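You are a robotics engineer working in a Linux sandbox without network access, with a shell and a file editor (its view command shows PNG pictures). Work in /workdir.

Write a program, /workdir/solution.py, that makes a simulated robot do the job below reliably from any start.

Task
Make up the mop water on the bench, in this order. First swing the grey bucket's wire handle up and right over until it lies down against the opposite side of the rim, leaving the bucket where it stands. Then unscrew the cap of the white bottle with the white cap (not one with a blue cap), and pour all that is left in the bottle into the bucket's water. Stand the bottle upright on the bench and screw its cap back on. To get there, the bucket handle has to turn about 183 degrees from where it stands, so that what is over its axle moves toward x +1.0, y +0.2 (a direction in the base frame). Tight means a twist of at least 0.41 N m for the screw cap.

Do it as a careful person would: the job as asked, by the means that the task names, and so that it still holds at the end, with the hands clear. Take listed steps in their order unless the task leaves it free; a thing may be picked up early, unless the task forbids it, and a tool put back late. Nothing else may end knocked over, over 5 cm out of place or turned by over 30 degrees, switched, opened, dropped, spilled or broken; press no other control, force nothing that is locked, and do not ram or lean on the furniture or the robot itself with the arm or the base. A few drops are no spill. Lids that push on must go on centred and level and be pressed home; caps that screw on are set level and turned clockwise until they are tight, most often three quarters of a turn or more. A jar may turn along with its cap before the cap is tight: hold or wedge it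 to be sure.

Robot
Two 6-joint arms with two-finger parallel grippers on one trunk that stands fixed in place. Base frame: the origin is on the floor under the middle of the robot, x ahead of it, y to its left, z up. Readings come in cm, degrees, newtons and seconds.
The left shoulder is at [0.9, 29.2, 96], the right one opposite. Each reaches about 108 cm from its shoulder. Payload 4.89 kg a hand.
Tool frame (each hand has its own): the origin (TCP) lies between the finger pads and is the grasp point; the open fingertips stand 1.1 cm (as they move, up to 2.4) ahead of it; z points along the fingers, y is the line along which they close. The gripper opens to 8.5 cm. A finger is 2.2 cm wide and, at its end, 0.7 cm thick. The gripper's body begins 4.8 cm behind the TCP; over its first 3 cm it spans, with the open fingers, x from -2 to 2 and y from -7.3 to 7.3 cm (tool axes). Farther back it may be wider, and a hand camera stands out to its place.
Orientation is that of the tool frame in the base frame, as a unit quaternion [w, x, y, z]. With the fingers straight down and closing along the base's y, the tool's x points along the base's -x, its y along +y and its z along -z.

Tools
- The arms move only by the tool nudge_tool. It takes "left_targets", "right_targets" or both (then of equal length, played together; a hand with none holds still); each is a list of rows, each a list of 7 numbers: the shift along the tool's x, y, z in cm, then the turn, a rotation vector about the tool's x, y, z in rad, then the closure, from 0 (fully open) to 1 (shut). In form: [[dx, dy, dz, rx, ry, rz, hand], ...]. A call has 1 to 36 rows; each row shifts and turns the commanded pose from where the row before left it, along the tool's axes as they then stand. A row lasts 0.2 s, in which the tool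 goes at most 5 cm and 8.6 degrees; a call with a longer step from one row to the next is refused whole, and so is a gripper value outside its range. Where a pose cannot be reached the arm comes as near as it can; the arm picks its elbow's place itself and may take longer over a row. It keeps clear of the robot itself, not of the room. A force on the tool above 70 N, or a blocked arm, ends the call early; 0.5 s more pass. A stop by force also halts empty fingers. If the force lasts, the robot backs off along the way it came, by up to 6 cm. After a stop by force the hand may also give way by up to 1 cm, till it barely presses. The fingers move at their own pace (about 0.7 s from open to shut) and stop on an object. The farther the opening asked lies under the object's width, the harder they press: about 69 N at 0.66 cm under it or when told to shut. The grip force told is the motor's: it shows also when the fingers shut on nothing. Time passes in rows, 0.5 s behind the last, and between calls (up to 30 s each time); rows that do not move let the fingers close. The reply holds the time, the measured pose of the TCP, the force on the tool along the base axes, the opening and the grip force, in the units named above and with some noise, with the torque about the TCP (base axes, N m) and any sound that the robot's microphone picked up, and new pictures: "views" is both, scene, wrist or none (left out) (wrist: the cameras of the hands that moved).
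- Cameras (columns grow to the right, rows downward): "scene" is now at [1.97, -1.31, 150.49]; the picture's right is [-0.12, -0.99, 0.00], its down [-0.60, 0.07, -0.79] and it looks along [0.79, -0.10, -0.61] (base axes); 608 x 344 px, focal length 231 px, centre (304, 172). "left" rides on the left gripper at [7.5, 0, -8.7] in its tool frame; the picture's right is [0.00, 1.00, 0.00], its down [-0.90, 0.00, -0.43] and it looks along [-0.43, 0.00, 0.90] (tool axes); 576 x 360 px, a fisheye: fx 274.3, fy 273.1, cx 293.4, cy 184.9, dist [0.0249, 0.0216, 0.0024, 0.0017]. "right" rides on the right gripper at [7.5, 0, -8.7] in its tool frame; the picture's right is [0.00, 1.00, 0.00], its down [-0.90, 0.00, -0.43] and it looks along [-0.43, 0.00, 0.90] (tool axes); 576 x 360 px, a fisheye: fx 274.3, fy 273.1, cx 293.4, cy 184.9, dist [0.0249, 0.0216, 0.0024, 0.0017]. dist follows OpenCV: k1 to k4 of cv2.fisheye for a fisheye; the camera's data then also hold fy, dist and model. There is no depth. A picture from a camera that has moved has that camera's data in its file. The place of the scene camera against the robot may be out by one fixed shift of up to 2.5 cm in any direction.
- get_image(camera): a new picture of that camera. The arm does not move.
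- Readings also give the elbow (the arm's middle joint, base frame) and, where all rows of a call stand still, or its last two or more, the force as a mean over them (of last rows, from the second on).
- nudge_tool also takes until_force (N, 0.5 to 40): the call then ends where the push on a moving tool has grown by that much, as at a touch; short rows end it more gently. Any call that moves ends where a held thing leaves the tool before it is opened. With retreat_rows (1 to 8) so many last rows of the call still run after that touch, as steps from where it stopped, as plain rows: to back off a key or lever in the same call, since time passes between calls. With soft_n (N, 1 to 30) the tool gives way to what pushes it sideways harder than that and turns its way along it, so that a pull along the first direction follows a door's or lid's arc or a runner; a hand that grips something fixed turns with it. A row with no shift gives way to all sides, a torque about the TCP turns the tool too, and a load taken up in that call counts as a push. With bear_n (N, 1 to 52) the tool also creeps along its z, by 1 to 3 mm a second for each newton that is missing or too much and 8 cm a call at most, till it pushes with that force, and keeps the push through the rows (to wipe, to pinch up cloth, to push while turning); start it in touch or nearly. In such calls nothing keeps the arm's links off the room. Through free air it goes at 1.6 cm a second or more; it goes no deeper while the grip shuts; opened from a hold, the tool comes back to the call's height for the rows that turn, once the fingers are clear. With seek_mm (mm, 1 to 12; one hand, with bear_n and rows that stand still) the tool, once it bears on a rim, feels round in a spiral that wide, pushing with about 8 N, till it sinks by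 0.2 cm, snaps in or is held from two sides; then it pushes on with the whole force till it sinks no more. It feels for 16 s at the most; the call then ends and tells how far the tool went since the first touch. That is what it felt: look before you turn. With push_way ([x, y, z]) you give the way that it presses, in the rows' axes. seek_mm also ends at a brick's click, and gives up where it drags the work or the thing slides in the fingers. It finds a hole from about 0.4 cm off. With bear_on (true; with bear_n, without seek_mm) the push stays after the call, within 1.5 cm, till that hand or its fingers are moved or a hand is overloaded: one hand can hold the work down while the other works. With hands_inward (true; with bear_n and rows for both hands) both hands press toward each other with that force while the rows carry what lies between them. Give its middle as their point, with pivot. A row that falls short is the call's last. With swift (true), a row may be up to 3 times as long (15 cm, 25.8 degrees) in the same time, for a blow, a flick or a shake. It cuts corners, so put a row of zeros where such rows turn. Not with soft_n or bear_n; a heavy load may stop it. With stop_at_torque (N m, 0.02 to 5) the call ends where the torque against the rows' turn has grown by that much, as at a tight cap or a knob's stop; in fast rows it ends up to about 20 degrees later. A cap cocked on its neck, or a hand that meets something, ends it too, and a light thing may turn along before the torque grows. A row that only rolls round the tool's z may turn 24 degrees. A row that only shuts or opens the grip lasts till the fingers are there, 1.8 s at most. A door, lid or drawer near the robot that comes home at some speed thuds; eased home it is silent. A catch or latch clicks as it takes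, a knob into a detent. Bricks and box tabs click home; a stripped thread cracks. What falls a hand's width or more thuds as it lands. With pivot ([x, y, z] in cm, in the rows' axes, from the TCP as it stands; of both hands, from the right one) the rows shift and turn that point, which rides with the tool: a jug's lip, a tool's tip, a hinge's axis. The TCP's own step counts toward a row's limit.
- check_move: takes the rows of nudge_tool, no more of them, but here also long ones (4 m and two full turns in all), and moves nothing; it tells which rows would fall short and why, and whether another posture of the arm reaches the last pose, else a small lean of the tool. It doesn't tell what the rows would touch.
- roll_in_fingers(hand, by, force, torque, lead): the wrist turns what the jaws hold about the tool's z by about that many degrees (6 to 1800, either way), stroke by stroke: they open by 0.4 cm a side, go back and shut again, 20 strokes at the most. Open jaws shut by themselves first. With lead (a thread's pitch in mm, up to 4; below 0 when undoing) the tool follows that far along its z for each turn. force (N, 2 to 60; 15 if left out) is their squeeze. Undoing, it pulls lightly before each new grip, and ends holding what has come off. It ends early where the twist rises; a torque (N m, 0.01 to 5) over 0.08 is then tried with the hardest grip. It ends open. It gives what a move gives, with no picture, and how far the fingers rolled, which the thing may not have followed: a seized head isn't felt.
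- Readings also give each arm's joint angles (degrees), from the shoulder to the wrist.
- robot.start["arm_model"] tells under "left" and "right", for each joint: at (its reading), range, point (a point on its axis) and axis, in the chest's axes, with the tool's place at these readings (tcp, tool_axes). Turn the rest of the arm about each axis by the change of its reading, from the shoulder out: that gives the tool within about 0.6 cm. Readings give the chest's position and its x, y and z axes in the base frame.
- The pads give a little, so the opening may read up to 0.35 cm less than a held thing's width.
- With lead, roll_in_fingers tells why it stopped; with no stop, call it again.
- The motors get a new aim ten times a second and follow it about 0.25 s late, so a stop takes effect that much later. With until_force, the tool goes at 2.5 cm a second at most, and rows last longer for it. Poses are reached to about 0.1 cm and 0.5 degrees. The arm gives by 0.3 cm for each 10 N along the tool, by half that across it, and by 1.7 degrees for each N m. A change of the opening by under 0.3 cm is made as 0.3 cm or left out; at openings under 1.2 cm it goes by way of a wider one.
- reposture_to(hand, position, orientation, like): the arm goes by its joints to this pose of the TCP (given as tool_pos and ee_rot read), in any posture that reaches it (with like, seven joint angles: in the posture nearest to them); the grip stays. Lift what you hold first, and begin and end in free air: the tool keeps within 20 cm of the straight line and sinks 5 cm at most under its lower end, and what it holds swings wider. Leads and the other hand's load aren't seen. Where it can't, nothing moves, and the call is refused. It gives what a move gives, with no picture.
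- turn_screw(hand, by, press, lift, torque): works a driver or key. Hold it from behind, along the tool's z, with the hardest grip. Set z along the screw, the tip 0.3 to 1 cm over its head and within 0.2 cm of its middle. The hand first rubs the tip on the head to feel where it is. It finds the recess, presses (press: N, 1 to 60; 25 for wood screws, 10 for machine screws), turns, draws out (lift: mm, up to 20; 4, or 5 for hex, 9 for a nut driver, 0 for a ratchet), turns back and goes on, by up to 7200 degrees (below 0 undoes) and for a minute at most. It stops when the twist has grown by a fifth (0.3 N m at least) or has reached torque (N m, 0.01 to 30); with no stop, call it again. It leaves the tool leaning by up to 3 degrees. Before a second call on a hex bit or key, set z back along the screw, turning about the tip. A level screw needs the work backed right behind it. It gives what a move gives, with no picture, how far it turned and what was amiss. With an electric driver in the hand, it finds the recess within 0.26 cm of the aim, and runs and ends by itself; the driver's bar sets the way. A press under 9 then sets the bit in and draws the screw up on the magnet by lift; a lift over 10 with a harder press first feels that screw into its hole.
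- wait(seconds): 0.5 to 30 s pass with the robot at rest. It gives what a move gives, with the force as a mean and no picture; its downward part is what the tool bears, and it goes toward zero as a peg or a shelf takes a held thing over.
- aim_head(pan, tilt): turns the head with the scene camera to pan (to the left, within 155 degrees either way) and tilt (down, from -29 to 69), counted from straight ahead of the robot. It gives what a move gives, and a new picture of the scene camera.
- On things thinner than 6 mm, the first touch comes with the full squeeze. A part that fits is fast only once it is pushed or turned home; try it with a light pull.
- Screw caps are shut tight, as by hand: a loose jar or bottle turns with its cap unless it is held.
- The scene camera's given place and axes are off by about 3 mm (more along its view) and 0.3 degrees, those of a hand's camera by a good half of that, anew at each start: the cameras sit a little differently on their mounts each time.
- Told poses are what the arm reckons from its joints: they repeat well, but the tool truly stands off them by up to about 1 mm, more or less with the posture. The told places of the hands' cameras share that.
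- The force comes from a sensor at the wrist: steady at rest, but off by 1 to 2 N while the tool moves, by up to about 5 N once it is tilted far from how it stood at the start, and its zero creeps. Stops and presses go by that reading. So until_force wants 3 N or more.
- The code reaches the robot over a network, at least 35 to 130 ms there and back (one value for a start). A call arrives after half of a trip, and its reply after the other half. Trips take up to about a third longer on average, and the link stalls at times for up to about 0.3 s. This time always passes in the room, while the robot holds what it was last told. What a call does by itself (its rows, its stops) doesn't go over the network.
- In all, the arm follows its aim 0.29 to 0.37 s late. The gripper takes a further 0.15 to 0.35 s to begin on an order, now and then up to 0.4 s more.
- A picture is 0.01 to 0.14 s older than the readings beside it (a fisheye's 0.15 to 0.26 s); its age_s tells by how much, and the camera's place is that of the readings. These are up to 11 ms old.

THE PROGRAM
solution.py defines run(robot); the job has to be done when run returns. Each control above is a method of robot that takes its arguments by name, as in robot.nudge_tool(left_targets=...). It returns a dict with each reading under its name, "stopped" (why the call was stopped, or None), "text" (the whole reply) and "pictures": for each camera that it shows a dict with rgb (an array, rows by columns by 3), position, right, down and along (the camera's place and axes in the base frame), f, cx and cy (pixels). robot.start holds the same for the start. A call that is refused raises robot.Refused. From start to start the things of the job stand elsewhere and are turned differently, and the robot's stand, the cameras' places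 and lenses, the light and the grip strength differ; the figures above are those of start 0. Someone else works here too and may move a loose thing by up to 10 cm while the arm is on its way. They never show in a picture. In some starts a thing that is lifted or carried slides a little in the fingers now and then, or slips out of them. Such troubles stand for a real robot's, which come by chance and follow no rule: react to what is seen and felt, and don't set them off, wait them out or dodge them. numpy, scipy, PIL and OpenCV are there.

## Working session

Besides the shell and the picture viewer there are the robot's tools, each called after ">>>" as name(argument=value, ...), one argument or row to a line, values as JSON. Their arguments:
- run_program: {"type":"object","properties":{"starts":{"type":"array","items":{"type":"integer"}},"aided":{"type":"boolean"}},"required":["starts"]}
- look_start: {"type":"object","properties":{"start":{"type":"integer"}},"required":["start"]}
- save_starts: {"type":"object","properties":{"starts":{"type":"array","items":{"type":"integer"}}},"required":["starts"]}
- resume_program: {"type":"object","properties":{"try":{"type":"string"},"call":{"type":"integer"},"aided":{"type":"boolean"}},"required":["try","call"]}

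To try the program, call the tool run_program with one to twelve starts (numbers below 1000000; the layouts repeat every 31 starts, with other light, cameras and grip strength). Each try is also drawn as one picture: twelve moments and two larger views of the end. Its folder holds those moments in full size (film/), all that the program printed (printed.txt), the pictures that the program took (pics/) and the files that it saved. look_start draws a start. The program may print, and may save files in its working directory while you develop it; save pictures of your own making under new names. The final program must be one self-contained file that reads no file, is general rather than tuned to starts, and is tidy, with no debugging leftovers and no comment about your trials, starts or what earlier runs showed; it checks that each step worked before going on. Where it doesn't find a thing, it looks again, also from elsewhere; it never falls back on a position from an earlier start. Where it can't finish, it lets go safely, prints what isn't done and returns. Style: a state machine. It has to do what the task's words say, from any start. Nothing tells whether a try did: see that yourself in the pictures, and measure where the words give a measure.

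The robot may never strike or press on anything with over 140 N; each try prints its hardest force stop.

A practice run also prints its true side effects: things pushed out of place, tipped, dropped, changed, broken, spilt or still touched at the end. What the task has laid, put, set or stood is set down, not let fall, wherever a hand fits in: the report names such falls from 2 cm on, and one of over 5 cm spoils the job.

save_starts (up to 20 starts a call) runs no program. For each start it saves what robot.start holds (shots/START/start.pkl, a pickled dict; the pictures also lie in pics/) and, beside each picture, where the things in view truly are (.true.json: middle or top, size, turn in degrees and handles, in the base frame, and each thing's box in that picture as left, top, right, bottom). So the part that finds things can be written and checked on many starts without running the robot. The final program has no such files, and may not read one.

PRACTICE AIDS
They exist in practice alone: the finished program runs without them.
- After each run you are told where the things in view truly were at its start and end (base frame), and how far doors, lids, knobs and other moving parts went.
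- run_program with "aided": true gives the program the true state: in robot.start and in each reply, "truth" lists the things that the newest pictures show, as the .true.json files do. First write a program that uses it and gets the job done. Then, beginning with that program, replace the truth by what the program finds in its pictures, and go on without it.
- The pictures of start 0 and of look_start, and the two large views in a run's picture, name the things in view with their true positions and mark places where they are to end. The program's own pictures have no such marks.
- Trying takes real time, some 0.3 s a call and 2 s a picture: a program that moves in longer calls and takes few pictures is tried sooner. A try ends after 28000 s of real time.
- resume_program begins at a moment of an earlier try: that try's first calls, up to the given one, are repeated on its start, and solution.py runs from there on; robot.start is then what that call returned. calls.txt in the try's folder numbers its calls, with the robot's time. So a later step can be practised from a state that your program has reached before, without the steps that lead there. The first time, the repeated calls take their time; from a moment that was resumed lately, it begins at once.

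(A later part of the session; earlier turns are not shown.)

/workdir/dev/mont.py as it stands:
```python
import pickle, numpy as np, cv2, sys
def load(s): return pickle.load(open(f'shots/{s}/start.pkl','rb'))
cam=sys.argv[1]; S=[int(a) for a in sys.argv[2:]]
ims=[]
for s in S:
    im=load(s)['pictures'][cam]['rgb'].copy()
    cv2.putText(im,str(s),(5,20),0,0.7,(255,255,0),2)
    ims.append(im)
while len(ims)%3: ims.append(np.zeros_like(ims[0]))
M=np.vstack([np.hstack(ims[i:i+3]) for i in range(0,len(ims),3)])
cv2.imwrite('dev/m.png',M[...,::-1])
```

View /workdir/dev/m.png

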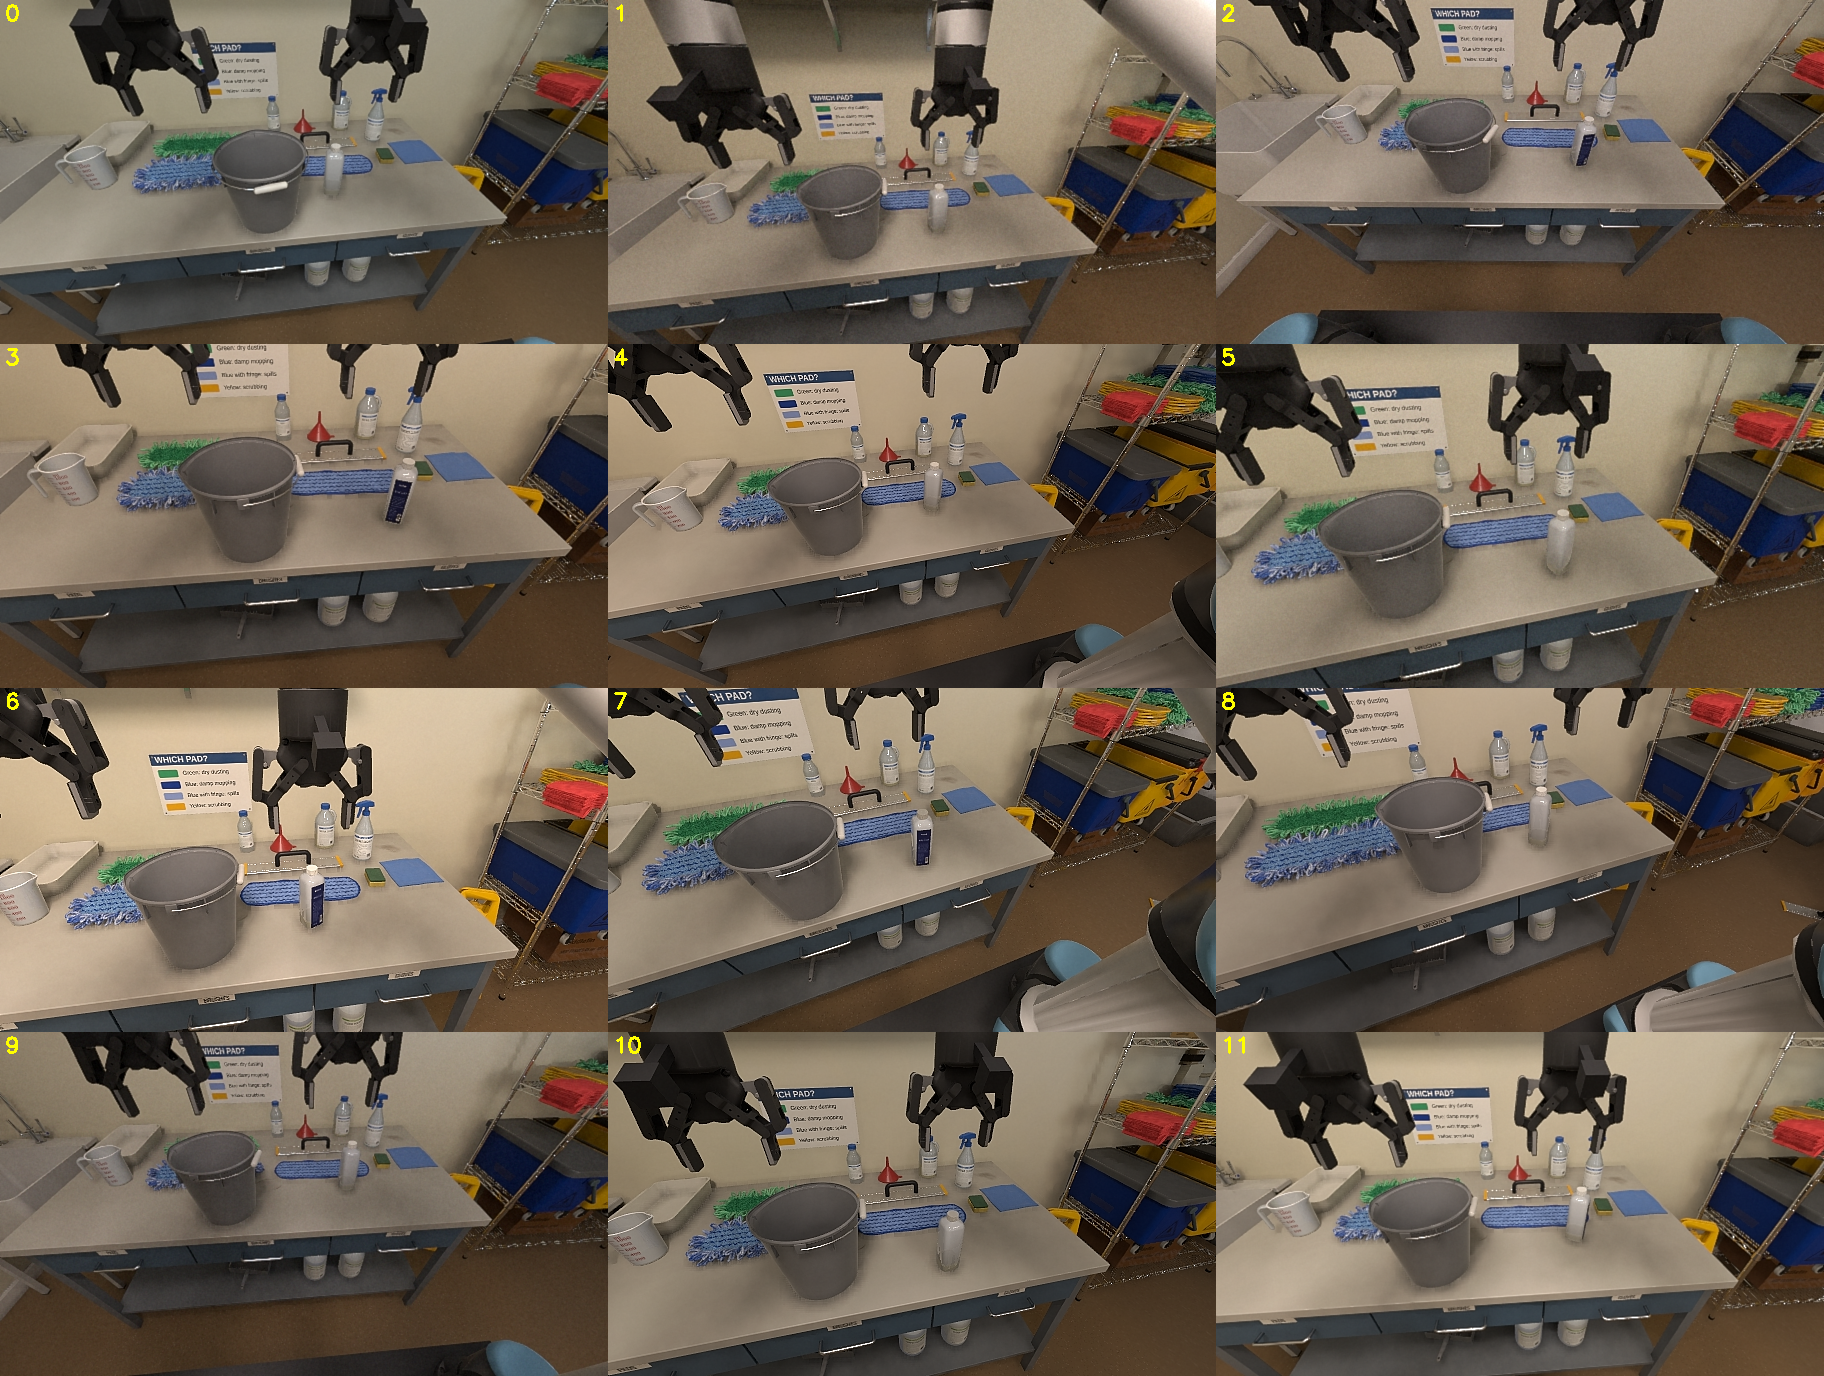

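```bash
cd /workdir; cat > dev/truth.py <<'E'
import pickle, json, numpy as np
def load(s): return pickle.load(open(f'/workdir/shots/{s}/start.pkl','rb'))
def truth(s):
    th={}
    for c in ['scene','left','right']:
        for t in json.load(open(f'/workdir/shots/{s}/pics/000_{c}.true.json'))['things']: th[t['name']]=t
    return th
E
cd dev; python3 -c "
from truth import *
for s in range(31):
    th=truth(s); d=load(s)
    print(s, th['neutral cleaner bottle']['yaw'], th.get('pad bench top',{}).get('top'), th.get('pad bench top',{}).get('yaw'), d['left_tool_pos'], d['right_tool_pos'], d['left_ee_rot'], d['pictures']['scene']['f'], d['pictures']['scene']['position'],d['pictures']['left']['f'],d['pictures']['left']['position'],d['pictures']['left']['along'])
"; cd ..; python3 dev/mont.py right 1 2 3 4 5 6 7 8 9 13 15 27
```

```text
0 169.0 None None [35.48, 15.7, 137.58] [36.5, -13.24, 137.54] [0.0, 0.0, 1.0, 0.0] 231.0 [  1.97  -1.31 150.49] 274.3 [ 28.05  15.66 146.28] [ 4.308e-01  3.000e-04 -9.024e-01]
1 -167.0 None None [33.83, 19.01, 137.61] [36.59, -12.9, 137.56] [0.0, 0.0, 1.0, 0.0] 212.8 [  2.54  -1.48 152.02] 274.3 [ 26.37  19.02 146.29] [ 4.304e-01  2.000e-04 -9.026e-01]
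2 10.0 [92.3, 15.0, 86.0] -90.0 [33.06, 20.35, 137.7] [37.34, -10.56, 137.56] [0.002, 0.001, 1.0, -0.001] 210.4 [1.2400e+00 1.1000e-01 1.4904e+02] 274.3 [ 25.45  20.32 146.34] [ 0.4319 -0.0022 -0.902 ]
3 -25.0 None None [36.03, 14.33, 137.57] [36.2, -13.84, 137.56] [0.0, 0.0, 1.0, -0.001] 284.2 [  1.6   -0.94 149.7 ] 274.3 [ 28.59  14.39 146.24] [ 0.4306 -0.0019 -0.9025]
4 -126.0 None None [34.22, 18.25, 140.71] [35.09, -16.61, 142.29] [0.0, 0.0, 1.0, 0.0] 222.9 [  1.42  -2.21 149.75] 274.3 [ 26.8   18.27 149.38] [ 4.291e-01 -9.000e-04 -9.033e-01]
5 -149.0 None None [36.44, 13.31, 137.58] [35.54, -15.71, 137.63] [0.0, 0.001, 1.0, 0.0] 280.2 [  2.05  -2.54 151.2 ] 274.3 [ 28.87  13.36 146.27] [ 4.310e-01  3.000e-04 -9.024e-01]
6 25.0 None None [33.39, 19.65, 142.48] [37.87, -8.51, 137.57] [0.0, 0.001, 1.0, 0.0] 282.6 [  2.52  -1.5  151.95] 274.3 [ 25.81  19.66 151.17] [ 0.4304 -0.0013 -0.9027]
7 -11.0 None None [36.68, 12.53, 137.6] [36.09, -14.14, 137.61] [0.0, 0.0, 1.0, 0.0] 236.2 [  0.69  -3.38 149.11] 274.3 [ 29.15  12.6  146.27] [ 4.307e-01  3.000e-04 -9.025e-01]
8 -131.0 None None [37.34, 10.68, 137.6] [37.58, -28.87, 137.67] [0.0, 0.0, 1.0, 0.0] 272.3 [  0.91  -3.69 149.64] 274.3 [ 29.85  10.62 146.29] [ 4.304e-01 -9.000e-04 -9.026e-01]
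9 -172.0 [97.3, 10.0, 86.0] -90.0 [35.9, 14.71, 137.57] [37.18, -11.2, 137.58] [-0.001, 0.0, 1.0, 0.0] 222.3 [  1.48  -0.83 149.49] 274.3 [ 28.32  14.78 146.24] [ 4.289e-01 -7.000e-04 -9.034e-01]
10 98.0 None None [35.58, 15.33, 137.64] [35.7, -15.19, 137.59] [0.001, 0.001, 1.0, 0.0] 248.6 [  2.06  -2.31 151.08] 274.3 [ 28.14  15.31 146.28] [ 0.432  -0.0012 -0.9019]
11 62.0 [92.3, 15.0, 86.0] -90.0 [34.91, 16.93, 137.64] [37.23, -10.96, 137.54] [0.0, 0.003, 1.0, 0.001] 245.5 [  2.29  -0.71 151.11] 274.3 [ 27.34  16.97 146.32] [ 0.4306 -0.0016 -0.9026]
12 146.0 None None [36.55, 13.01, 139.97] [36.42, -13.28, 137.6] [0.0, 0.0, 1.0, 0.0] 254.6 [  1.83  -1.11 150.17] 274.3 [ 29.02  13.06 148.66] [ 0.4293 -0.0013 -0.9031]
13 143.0 [87.3, 10.0, 86.0] -90.0 [34.84, 17.05, 137.61] [36.75, -12.37, 137.59] [0.0, 0.0, 1.0, 0.0] 230.8 [  1.94  -0.79 150.33] 274.3 [ 27.39  17.02 146.29] [ 0.43   -0.0012 -0.9028]
14 165.0 None None [34.67, 17.46, 137.57] [36.35, -13.46, 137.62] [0.0, 0.0, 1.0, 0.0] 246.4 [  1.64  -2.67 150.34] 274.3 [ 27.09  17.45 146.28] [ 4.294e-01 -3.000e-04 -9.031e-01]
15 -160.0 [92.3, 10.0, 86.0] -90.0 [35.08, 16.6, 142.12] [37.3, -10.93, 141.37] [0.001, 0.0, 1.0, 0.0] 235.5 [  1.51  -1.57 149.69] 274.3 [ 27.53  16.56 150.79] [ 4.313e-01 -6.000e-04 -9.023e-01]
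16 54.0 None None [36.3, 13.58, 137.54] [34.69, -17.43, 137.58] [0.0, 0.001, 1.0, 0.0] 232.5 [  2.34  -1.51 151.44] 274.3 [ 28.87  13.6  146.25] [ 4.298e-01  2.000e-04 -9.030e-01]
17 150.0 None None [36.07, 14.23, 137.6] [37.15, -11.29, 140.49] [0.0, 0.0, 1.0, 0.0] 218.1 [  1.96  -0.71 150.37] 274.3 [ 28.55  14.17 146.3 ] [ 4.294e-01 -7.000e-04 -9.031e-01]
18 -99.0 None None [31.22, 23.02, 137.6] [37.35, -10.49, 137.59] [0.0, 0.0, 1.0, 0.0] 209.0 [  0.56  -2.25 148.48] 274.3 [ 23.75  22.92 146.28] [ 4.303e-01 -2.000e-04 -9.027e-01]
19 11.0 [92.3, 10.0, 86.0] -90.0 [35.72, 15.25, 140.61] [37.8, -8.7, 137.59] [-0.001, 0.0, 1.0, 0.001] 252.1 [  1.82  -1.35 150.2 ] 274.3 [ 28.25  15.18 149.31] [ 4.285e-01  5.000e-04 -9.036e-01]
20 -56.0 None None [35.33, 16.04, 137.59] [32.74, -20.83, 137.58] [0.0, 0.001, 1.0, 0.0] 243.2 [  1.78  -1.79 150.26] 274.3 [ 27.77  16.11 146.29] [ 4.290e-01 -4.000e-04 -9.033e-01]
21 141.0 None None [33.19, 20.1, 137.62] [37.59, -9.72, 137.6] [0.0, 0.0, 1.0, 0.0] 253.8 [  1.75  -2.62 150.55] 274.3 [ 25.68  20.16 146.29] [ 4.318e-01  4.000e-04 -9.020e-01]
22 38.0 None None [36.42, 13.39, 137.61] [34.5, -17.85, 137.67] [0.0, 0.0, 1.0, 0.0] 217.7 [  2.39  -1.43 151.53] 274.3 [ 28.89  13.45 146.28] [ 4.291e-01 -7.000e-04 -9.032e-01]
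23 -150.0 None None [33.22, 19.84, 139.7] [36.37, -13.65, 137.59] [-0.001, 0.0, 1.0, -0.001] 242.2 [  1.75  -2.91 150.71] 274.3 [ 25.67  19.81 148.37] [ 4.299e-01 -4.000e-04 -9.029e-01]
24 121.0 [92.3, 10.0, 86.0] -90.0 [34.55, 17.71, 142.1] [36.72, -12.5, 137.56] [0.0, 0.0, 1.0, 0.0] 211.7 [ 1.700e+00 -8.000e-02  1.498e+02] 274.3 [ 26.93  17.65 150.77] [ 4.314e-01 -3.000e-04 -9.022e-01]
25 61.0 None None [37.16, 11.11, 137.6] [34.1, -18.68, 137.59] [0.0, 0.0, 1.0, 0.0] 242.1 [  2.4   -0.29 151.34] 274.3 [ 29.61  11.08 146.28] [ 4.301e-01  4.000e-04 -9.028e-01]
26 -135.0 [87.3, 10.0, 86.0] -90.0 [34.05, 18.64, 137.61] [37.46, -9.8, 137.57] [0.0, 0.0, 1.0, 0.0] 253.8 [  1.35  -1.82 149.48] 274.3 [ 26.49  18.68 146.3 ] [ 0.4298 -0.0019 -0.903 ]
27 36.0 None None [36.76, 12.5, 137.59] [35.9, -14.85, 140.51] [0.0, 0.0, 1.0, 0.0] 255.4 [  0.74  -3.79 149.43] 274.3 [ 29.27  12.43 146.26] [ 0.4318 -0.0012 -0.902 ]
28 149.0 None None [36.69, 12.73, 137.6] [37.16, -11.19, 140.28] [0.0, 0.0, 1.0, 0.0] 283.7 [  1.87  -2.01 150.52] 274.3 [ 29.13  12.78 146.3 ] [ 4.309e-01 -7.000e-04 -9.023e-01]
29 -137.0 [97.3, 10.0, 86.0] -90.0 [32.71, 20.82, 142.14] [36.87, -12.13, 137.56] [0.0, 0.0, 1.0, 0.0] 206.6 [  2.35  -2.25 151.84] 274.3 [ 25.26  20.8  150.84] [ 4.293e-01 -6.000e-04 -9.032e-01]
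30 -17.0 [92.3, 15.0, 86.0] -90.0 [32.58, 21.11, 137.6] [38.25, -6.44, 137.61] [0.0, 0.0, 1.0, 0.0] 237.9 [  2.29  -0.99 151.15] 274.3 [ 24.99  21.15 146.26] [ 4.322e-01 -5.000e-04 -9.019e-01]
```

View /workdir/dev/m.png

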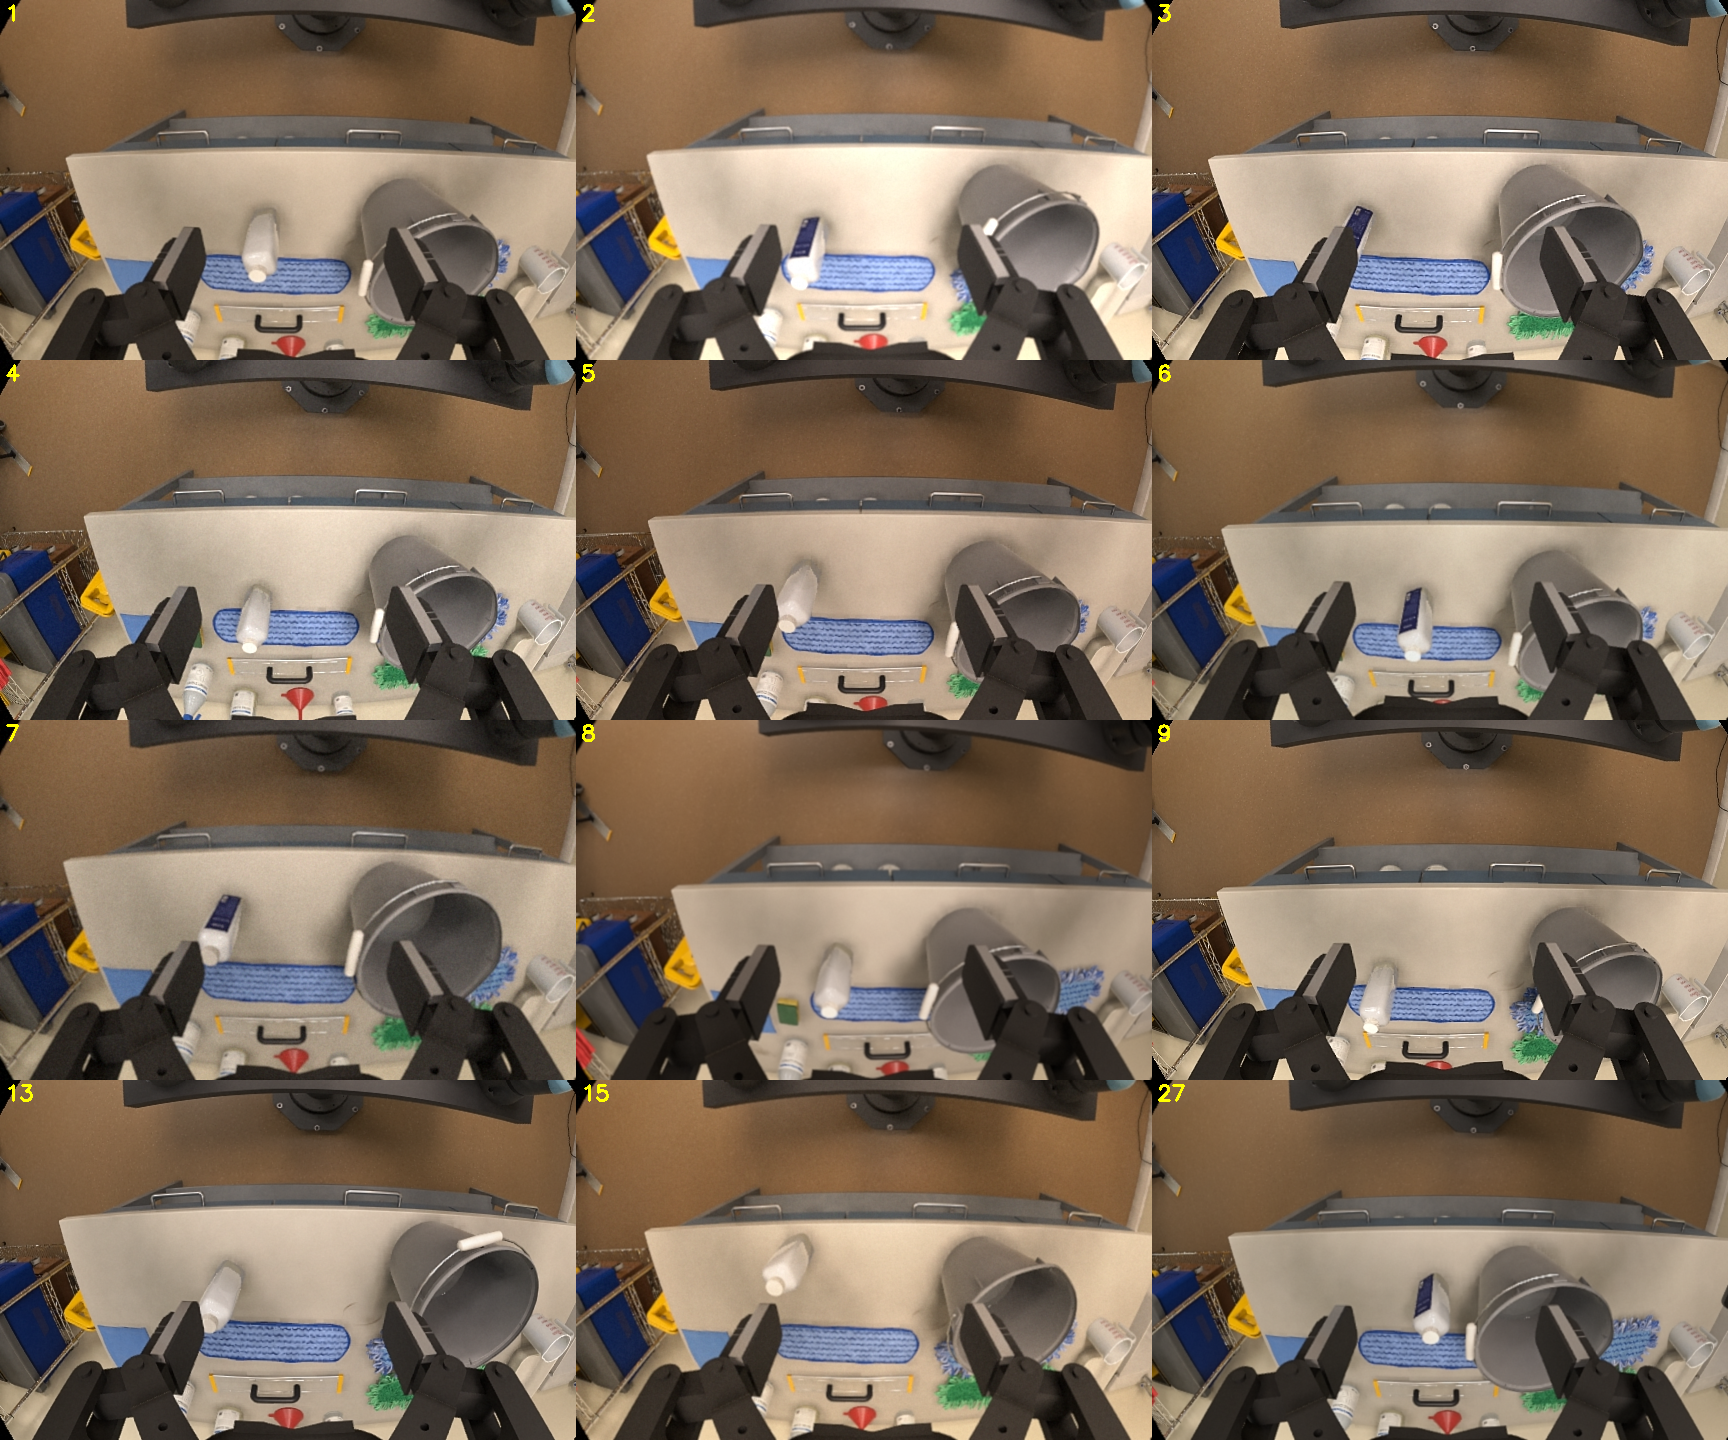

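```bash
cd /workdir; cat > dev/xlib.py <<'E'
import numpy as np, cv2, pickle, time
from scipy.spatial.transform import Rotation as Rot

def unit(v):
    v=np.asarray(v,float); return v/np.linalg.norm(v)
def rot(axis,deg): return Rot.from_rotvec(unit(axis)*np.radians(deg)).as_matrix()
def quat_to_mat(q): return Rot.from_quat([q[1],q[2],q[3],q[0]]).as_matrix()
def mat_to_quat(R):
    q=Rot.from_matrix(R).as_quat(); return [q[3],q[0],q[1],q[2]]
def frame(z,x):
    z=unit(z); x=np.asarray(x,float); x=unit(x-z*(x@z)); return np.column_stack([x,np.cross(z,x),z])
def rotvec(R): return Rot.from_matrix(R).as_rotvec()
def expm(v): return Rot.from_rotvec(v).as_matrix()

class X:
    def __init__(s,robot):
        s.r=robot; s.last=robot.start; s.n=0
        s.cmd={h:s.pose(h) for h in ('left','right')}
        s.clos={h:max(0,1-robot.start[h+'_grip_width']/8.53) for h in ('left','right')}
        s.log=[]
    def pose(s,h): return np.array(s.last[h+'_tool_pos'],float), quat_to_mat(s.last[h+'_ee_rot'])
    def rec(s,tag,rep):
        s.last=rep; s.log.append((tag,rep))
        with open('log.pkl','wb') as f: pickle.dump(s.log,f)
        return rep
    def rows(s,h,way,step=3.0,turn=7.0):
        p,R=s.cmd[h]; out=[]
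        for p1,R1 in way:
            p1=np.asarray(p1,float)
            v=rotvec(R.T@R1)
            n=max(1,int(np.ceil(max(np.linalg.norm(p1-p)/step,np.degrees(np.linalg.norm(v))/turn))))
            d=(p1-p)/n
            for i in range(n):
                out.append([*(R.T@d),*(v/n),s.clos[h]]); R=R@expm(v/n); p=p+d
        return [[float(a) for a in r] for r in out],(p,R)
    def go(s,h,way,tag='',views='none',step=3.0,turn=7.0,**kw):
        rows,end=s.rows(h,way,step,turn)
        for i in range(0,len(rows),36):
            last=i+36>=len(rows)
            rep=s.r.nudge_tool(**{h+'_targets':rows[i:i+36]},views=views if last else 'none',**kw)
            s.rec(tag,rep)
            if rep['stopped']: break
        s.cmd[h]=end if not rep['stopped'] else s.pose(h)
        s.show(h,tag)
        return rep
    def show(s,h,tag):
        rep=s.last; p,R=s.pose(h)
        print(f"[{tag}] t={rep['t']} {h} p={p} err={np.round(p-s.cmd[h][0],2)} aerr={np.degrees(np.linalg.norm(rotvec(R.T@s.cmd[h][1]))):.2f} F={rep[h+'_force']} T={rep[h+'_wrist_torque']} w={rep[h+'_grip_width']} gf={rep[h+'_grip_force']} q={rep[h+'_joint angles']} stop={rep['stopped']}")
    def grip(s,h,c,tag='grip',views='none'):
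        s.clos[h]=c
        rep=s.r.nudge_tool(**{h+'_targets':[[0,0,0,0,0,0,c]]},views=views); s.rec(tag,rep); s.show(h,tag); return rep
    def pic(s,cam,tag=''):
        rep=s.r.get_image(camera=cam); s.log.append((tag,rep))
        with open('log.pkl','wb') as f: pickle.dump(s.log,f)
        return rep
def things(rep): return {t['name']:t for t in rep['truth']}
CAM=np.array([7.5,0,-8.7])
def look(cam_pos,target,up):
    a=unit(np.array(target,float)-cam_pos)
    C=frame(a,up)
    R=C@rot([0,1,0],25.5)
    return np.array(cam_pos,float)-R@CAM,R
E
cat > dev/e1.py <<'E'
def run(robot):
    x=X(robot); th=things(robot.start)
    print(robot.start['truth'])
    B=np.array(th['bucket']['centre']); O=np.array(th['neutral cleaner bottle']['centre']); G=np.array(th['bucket handle']['handles'][0])
    Rd=frame([0,0,-1],[-1,0,0])
    # left above the bucket
    x.go('left',[(np.array([B[0]+2,B[1],132]),Rd)],'over bucket',views='both')
    print(x.last['text'])
    x.go('left',[(np.array([35,25,137.]),Rd)],'back')
    # right over the grip
    x.go('right',[(np.array([G[0]+0,G[1],125]),Rd)],'over grip',views='wrist')
    x.go('right',[(np.array([G[0]+0,G[1],118]),Rd)],'over grip low',views='wrist')
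    x.go('right',[(np.array([G[0]-10,G[1]-2,125]),Rd)],'x')
    p,R=look(G+[-17,-1,3],G,[0,0,1]); 
    x.go('right',[(np.array([G[0]-15,G[1]-2,125]),R),(p,R)],'grip from front',views='both')
    p,R=look(G+[-20,0,-0.5],G,[0,0,1]); 
    x.go('right',[(p,R)],'grip from front level',views='wrist')
    x.go('right',[(np.array([G[0]-15,G[1]-2,125]),R),(np.array([O[0]-5,O[1],125]),Rd)],'x')
    x.go('right',[(np.array([O[0]+7.5,O[1],122]),Rd)],'over bottle',views='wrist')
    x.go('right',[(np.array([O[0],O[1],114]),Rd)],'over bottle low',views='wrist')
    p,R=look(O+[-20,-3,14],O+[0,0,5],[0,0,1]); 
    x.go('right',[(np.array([O[0]-20,O[1],120]),Rd),(np.array([O[0]-20,O[1],120]),R),(p,R)],'bottle side',views='both')
    r=robot.aim_head(pan=0,tilt=45); print(r['text']); x.rec('head',r)
E
cat dev/xlib.py dev/e1.py > solution.py
```

```text
(no output)
```

>>> run_program(
  starts=[1],
  aided=true,
)

```text
start 1: the program ran to its end; ended at 32 s after 13 calls; force stops 2, the hardest at 90 N; side effects: none; picture: runs/003_start1/film.png
truly, at the start (base frame, cm): bucket handle middle [66.0, 1.7, 109.8], turned to 93.0 degrees (shut 93.0, open -93.0); neutral cleaner bottle middle [67.4, -20.1, 96.6], turned -167.0 degrees; bucket middle [66.0, 15.0, 99.2], turned 0.0 degrees; screw cap middle [67.4, -20.1, 106.6], turned -167.0 degrees
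truly, at the end (base frame, cm): bucket handle middle [67.4, 2.4, 109.8], turned to 93.0 degrees (shut 93.0, open -93.0); neutral cleaner bottle middle [67.4, -20.1, 96.6], turned -167.0 degrees; bucket middle [66.7, 15.6, 99.2], turned 3.0 degrees; screw cap middle [67.4, -20.1, 106.6], turned -167.0 degrees
truly, parts that move: bucket handle turns from 93 (shut) to -93 (open) degrees: 93 at the start, 93 to 93 on the way, 93 at the end; brush drawer slides from 0 (shut) to 400 (open) mm: 0 at the start, 0 to 0 on the way, 0 at the end
, 35.8, 0.0, 36.8, 72.5, 90.0, 24.8] stop=None
[x] t=12.5 right p=[ 55.95  -1.57 124.95] err=[-0.05  0.03 -0.05] aerr=0.11 F=[0.4, 0.2, 0.2] T=[-0.03, 0.07, 0.0] w=8.51 gf=0.1 q=[27.0, 22.3, 0.0, 47.1, 69.4, 90.0, 27.0] stop=None
[grip from front] t=20.9 right p=[ 57.91  -0.54 112.45] err=[0. 0. 0.] aerr=0.00 F=[-3.5, 1.8, 3.5] T=[0.55, -0.35, -0.48] w=8.51 gf=0.0 q=[38.5, 42.9, 0.0, 101.3, 257.6, 123.3, 173.9] stop=stopped in row 33 (right hand): the force on the tool passed its limit at 90 N (the readings are from after the stop); the commanded pose is now the measured one
[grip from front level] t=22.0 right p=[ 57.69  -0.5  111.96] err=[0. 0. 0.] aerr=0.00 F=[-3.3, 1.5, -2.0] T=[0.26, -0.27, -0.39] w=8.51 gf=0.0 q=[39.1, 46.2, 0.0, 97.9, 262.9, 124.6, 170.1] stop=stopped in row 3 (right hand): the force on the tool passed its limit at 70 N (the readings are from after the stop); the commanded pose is now the measured one
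[x] t=24.5 right p=[ 52.64  -4.06 125.01] err=[-9.760e+00  1.604e+01  1.000e-02] aerr=155.40 F=[-4.2, 1.5, -0.5] T=[0.15, 0.07, -0.02] w=8.51 gf=0.0 q=[46.2, 37.5, 0.0, 84.1, 261.2, 149.3, 157.3] stop=None
[over bottle] t=25.4 right p=[ 52.64  -4.06 125.03] err=[-22.26  16.04   3.03] aerr=155.40 F=[-4.0, 1.4, -0.7] T=[0.14, 0.04, -0.02] w=8.51 gf=0.1 q=[46.2, 37.5, 0.0, 84.1, 261.2, 149.3, 157.2] stop=None
[over bottle low] t=26.9 right p=[ 55.89  -8.58 134.47] err=[-11.51  11.52  20.47] aerr=155.17 F=[-4.0, 1.2, -1.0] T=[0.11, -0.01, 0.01] w=8.51 gf=0.0 q=[40.0, 28.7, 0.0, 84.7, 246.2, 145.2, 165.4] stop=None
[bottle side] t=30.9 right p=[ 47.45 -10.96 144.  ] err=[-8.75 10.82 40.67] aerr=51.17 F=[-5.0, 0.5, 0.3] T=[0.15, 0.17, 0.27] w=8.51 gf=0.1 q=[46.9, 22.8, 0.0, 72.8, 247.1, 158.2, 155.4] stop=None
t: 32.2
left_tool_pos: [34.0, 25.15, 136.96]
left_ee_rot: [0.0, 0.0, 1.0, 0.0]
left_force: [0.2, -0.5, -0.2]
left_wrist_torque: [0.07, -0.01, 0.0]
left_grip_width: 8.51
left_grip_force: 0.0
left_joint angles: [6.9, -15.1, 0.0, 67.1, 52.0, 90.0, 6.9]
left_elbow: [-5.1, 42.61, 137.0]
right_tool_pos: [47.44, -10.97, 144.0]
right_ee_rot: [-0.02, 0.484, -0.322, 0.814]
right_force: [-4.7, 0.4, 0.2]
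right_wrist_torque: [0.13, 0.14, 0.27]
right_grip_width: 8.51
right_grip_force: 0.1
right_joint angles: [46.9, 22.7, 0.0, 72.9, 247.0, 158.3, 155.5]
right_elbow: [16.7, -29.5, 135.18]
chest position: [0.01, -0.01, 96.0]
chest axes: [[1.0, 0.0, 0.0], [0.0, 1.0, 0.0], [0.0, 0.0, 1.0]]
head pan, tilt: [0.1, 45.1]
stops so far: 2, the hardest at 90 N
```

```bash
cd /workdir; ls -R runs/003_start1 | head -70; cat runs/003_start1/calls.txt; head -c 3500 runs/003_start1/printed.txt
```

```text
runs/003_start1:
calls.txt
film
film.png
log.pkl
pics
printed.txt
solution.py

runs/003_start1/film:
00_0s.png
01_3s.png
02_3s.png
03_10s.png
04_21s.png
05_21s.png
06_27s.png
07_27s.png
08_31s.png
09_32s.png
10_32s.png
11_32s.png

runs/003_start1/pics:
000_left.json
000_left.png
000_right.json
000_right.png
000_scene.json
000_scene.png
001_left.json
001_left.png
001_scene.json
001_scene.png
003_right.json
003_right.png
005_right.json
005_right.png
007_right.json
007_right.png
007_scene.json
007_scene.png
008_right.json
008_right.png
010_right.json
010_right.png
011_right.json
011_right.png
014_right.json
014_right.png
014_scene.json
014_scene.png
015_scene.json
015_scene.png
1 3.2 s nudge_tool
2 6.4 s nudge_tool
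3 9.5 s nudge_tool
4 10.8 s nudge_tool
5 12.5 s nudge_tool
6 20.9 s nudge_tool
7 22.0 s nudge_tool
8 24.5 s nudge_tool
9 25.4 s nudge_tool
10 26.9 s nudge_tool
11 29.6 s nudge_tool
12 30.9 s nudge_tool
13 32.2 s aim_head
[{'name': 'bucket handle', 'centre': [66.0, 1.7, 109.8], 'handles': [[66.0, 0.4, 109.7]], 'moves': 'turns', 'axis': [1.0, 0.0, 0.0], 'pivot': [66.0, 15.0, 110.5], 'now': 93.0, 'shut_open': [93.0, -93.0]}, {'name': 'neutral cleaner bottle', 'centre': [67.4, -20.1, 96.6], 'size': [6.8, 6.8, 21.2], 'yaw': -167.0, 'tilt': 0, 'foot_top_z': [86.0, 107.2]}, {'name': 'bucket', 'centre': [66.0, 15.0, 99.2], 'size': [28.0, 27.6, 26.5], 'yaw': 0.0, 'tilt': 0, 'foot_top_z': [86.0, 112.5]}, {'name': 'screw cap', 'centre': [67.4, -20.1, 106.6], 'size': [3.4, 3.4, 1.8], 'yaw': -167.0, 'tilt': 0, 'foot_top_z': [105.7, 107.5]}]
[over bucket] t=3.2 left p=[ 67.04  15.24 132.01] err=[-0.96  0.24  0.01] aerr=0.11 F=[0.1, -0.3, 0.0] T=[0.06, 0.0, 0.0] w=8.51 gf=0.0 q=[12.1, 42.0, 0.0, 1.1, 43.2, 90.0, 12.1] stop=None
t: 3.2
left_tool_pos: [67.04, 15.24, 132.01]
left_ee_rot: [0.001, 0.0, 1.0, 0.0]
left_force: [0.1, -0.3, 0.0]
left_wrist_torque: [0.06, 0.0, 0.0]
left_grip_width: 8.51
left_grip_force: 0.0
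left_joint angles: [12.1, 42.0, 0.0, 1.1, 43.2, 90.0, 12.1]
left_elbow: [33.69, 35.41, 127.61]
left hand out of reach, approached as far as the arm can: row 12 (row 12: joint 3 at its end (1 is at the shoulder); short by 1.0 cm and 0.0 degrees)
right_tool_pos: [36.6, -12.89, 137.56]
right_ee_rot: [0.0, 0.0, 1.0, 0.0]
right_force: [-0.1, 0.3, 0.1]
right_wrist_torque: [-0.05, -0.02, 0.01]
right_grip_width: 8.51
right_grip_force: 0.0
right_joint angles: [25.0, -2.0, 0.0, 55.6, 53.5, 90.0, 25.0]
right_elbow: [4.41, -41.99, 138.5]
left joints allow a turn about the tool's z of: [180.0, -160.0]
chest position: [0.01, -0.0, 96.0]
chest axes: [[1.0, -0.0001, 0.0001], [0.0001, 1.0, -0.0001], [-0.0001, 0.0001, 1.0]]
head pan, tilt: [-7.5, 29.5]
[back] t=6.4 left p=[ 33.99  25.2  136.95] err=[-1.01  0.2  -0.05] aerr=0.16 F=[1.0, -0.3, -0.1] T=[0.06, 0.11, 0.0] w=8.51 gf=0.1 q=[6.7, -15.3, 0.0, 67.2, 52.1, 89.9, 6.7] stop=None
[over grip] t=9.5 right p=[ 65.89   0.41 124.95] err=[-0.11  0.01 -0.05] aerr=0.26 F=[-0.8, -0.1, 0.5] T=[0.0, -0.1, 0.01] w=8.51 gf=0.1 q=[24.8, 48.8, 0.0, 1.3, 50.4, 90.0, 24.7] stop=None
[over grip low] t=10.8 right p=[ 65.95   0.43 117.97] err=[-0.05  0.03 -0.03] aerr=0.11 F=[-0.1, -0.1, 0.4] T=[0.01, -0.04, 0.01] w=8.51 gf=0.1 q=[24.8, 35.8, 0.0, 36.8, 72.5, 90.0, 24.8] stop=None
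[x] t=12.5 right p=[ 55.95  -1.57 124.95] err=[-0.05  0.03 -0.05] aerr=0.11 F=[0.4, 0.2, 0.2] T=[-0.03, 0.07, 0.0] w=8.51 gf=0.1 q=[27.0, 22.3, 0.0, 47.1, 69.4, 90.0, 27.0] stop=None
[grip from front] t=20.9 right p=[ 57.91  -0.54 112.45] err=[0. 0. 0.] aerr=0.00 F=[-3.5, 1.8, 3.5] T=[0.55, -0.35, -0.48] w=8.51 gf=0.0 q=[38.5, 42.9, 0.0, 101.3, 257.6, 123.3, 173.9] stop=stopped in row 33 (right hand): the force on the tool passed its limit at 90 N (the readings are from after the stop); the commanded pose is now the measured one
[grip from front level] t=22.0 right p=[ 57.69  -0.5  111.96] err=[0. 0. 0.] aerr=0.00 F=[-3.3, 1.5, -2.0] T=[0.26, -0.27, -0.39] w=8.51 gf=0.0 q=[39.1, 46.2, 0.0, 97.9, 262.9, 124.6, 170.1] stop=stopped in row 3 (right hand): the force on the tool passed its limit at 70 N (the readings are from after the stop); the commanded pose is now the measured one
[x] t=24.5 right p=[ 52.64  -4.06 125.01] err=[-9.760e+00  1.604e+01  1.000e-02] aerr=155.40 F=[-4.2, 1.5, -0.5] T=[0.15, 0.07, -0.02] w=8.51 gf=0.0 q=[46.2, 37.5, 0.0, 84.1, 261.2, 149.3, 157.3] stop=None
[over bottle] t=25.4 right p=[ 52.64  -4.06 125.03] err=[-22.26  16.04   3.03] aerr=155.
```

View /workdir/runs/003_start1/film.png

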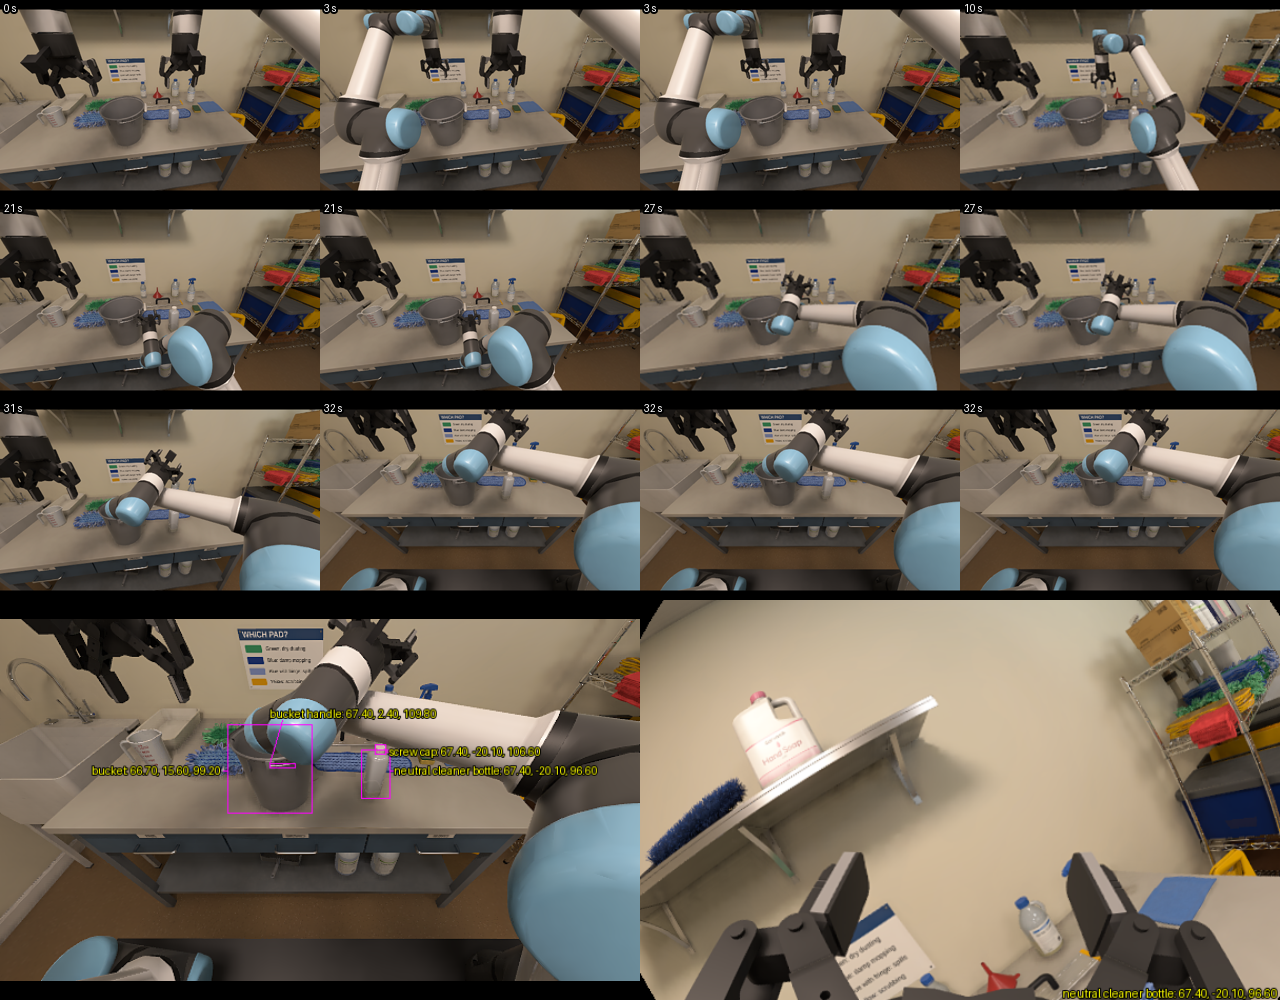

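```bash
cd /workdir; cat > dev/cat.py <<'E'
import sys, cv2, numpy as np
# usage: cat.py scale ncol files...
sc=float(sys.argv[1]); n=int(sys.argv[2]); ims=[]
for f in sys.argv[3:]:
    crop=None
    if '@' in f: f,c=f.split('@'); crop=[int(a) for a in c.split(',')]
    im=cv2.imread(f)
    if crop: im=im[crop[1]:crop[3],crop[0]:crop[2]]
    im=cv2.resize(im,None,fx=sc,fy=sc,interpolation=cv2.INTER_CUBIC)
    cv2.putText(im,'/'.join(f.split('/')[-3:]).replace('pics/',''),(3,14),0,0.5,(0,255,255),1)
    ims.append(im)
H=max(i.shape[0] for i in ims); W=max(i.shape[1] for i in ims)
ims=[cv2.copyMakeBorder(i,0,H-i.shape[0],0,W-i.shape[1],0) for i in ims]
while len(ims)%n: ims.append(np.zeros_like(ims[0]))
cv2.imwrite('/workdir/dev/m.png',np.vstack([np.hstack(ims[i:i+n]) for i in range(0,len(ims),n)]))
E
P=runs/003_start1/pics; python3 dev/cat.py 1.6 2 $P/001_left.png $P/003_right.png $P/005_right.png $P/007_right.png
```

```text
(no output)
```

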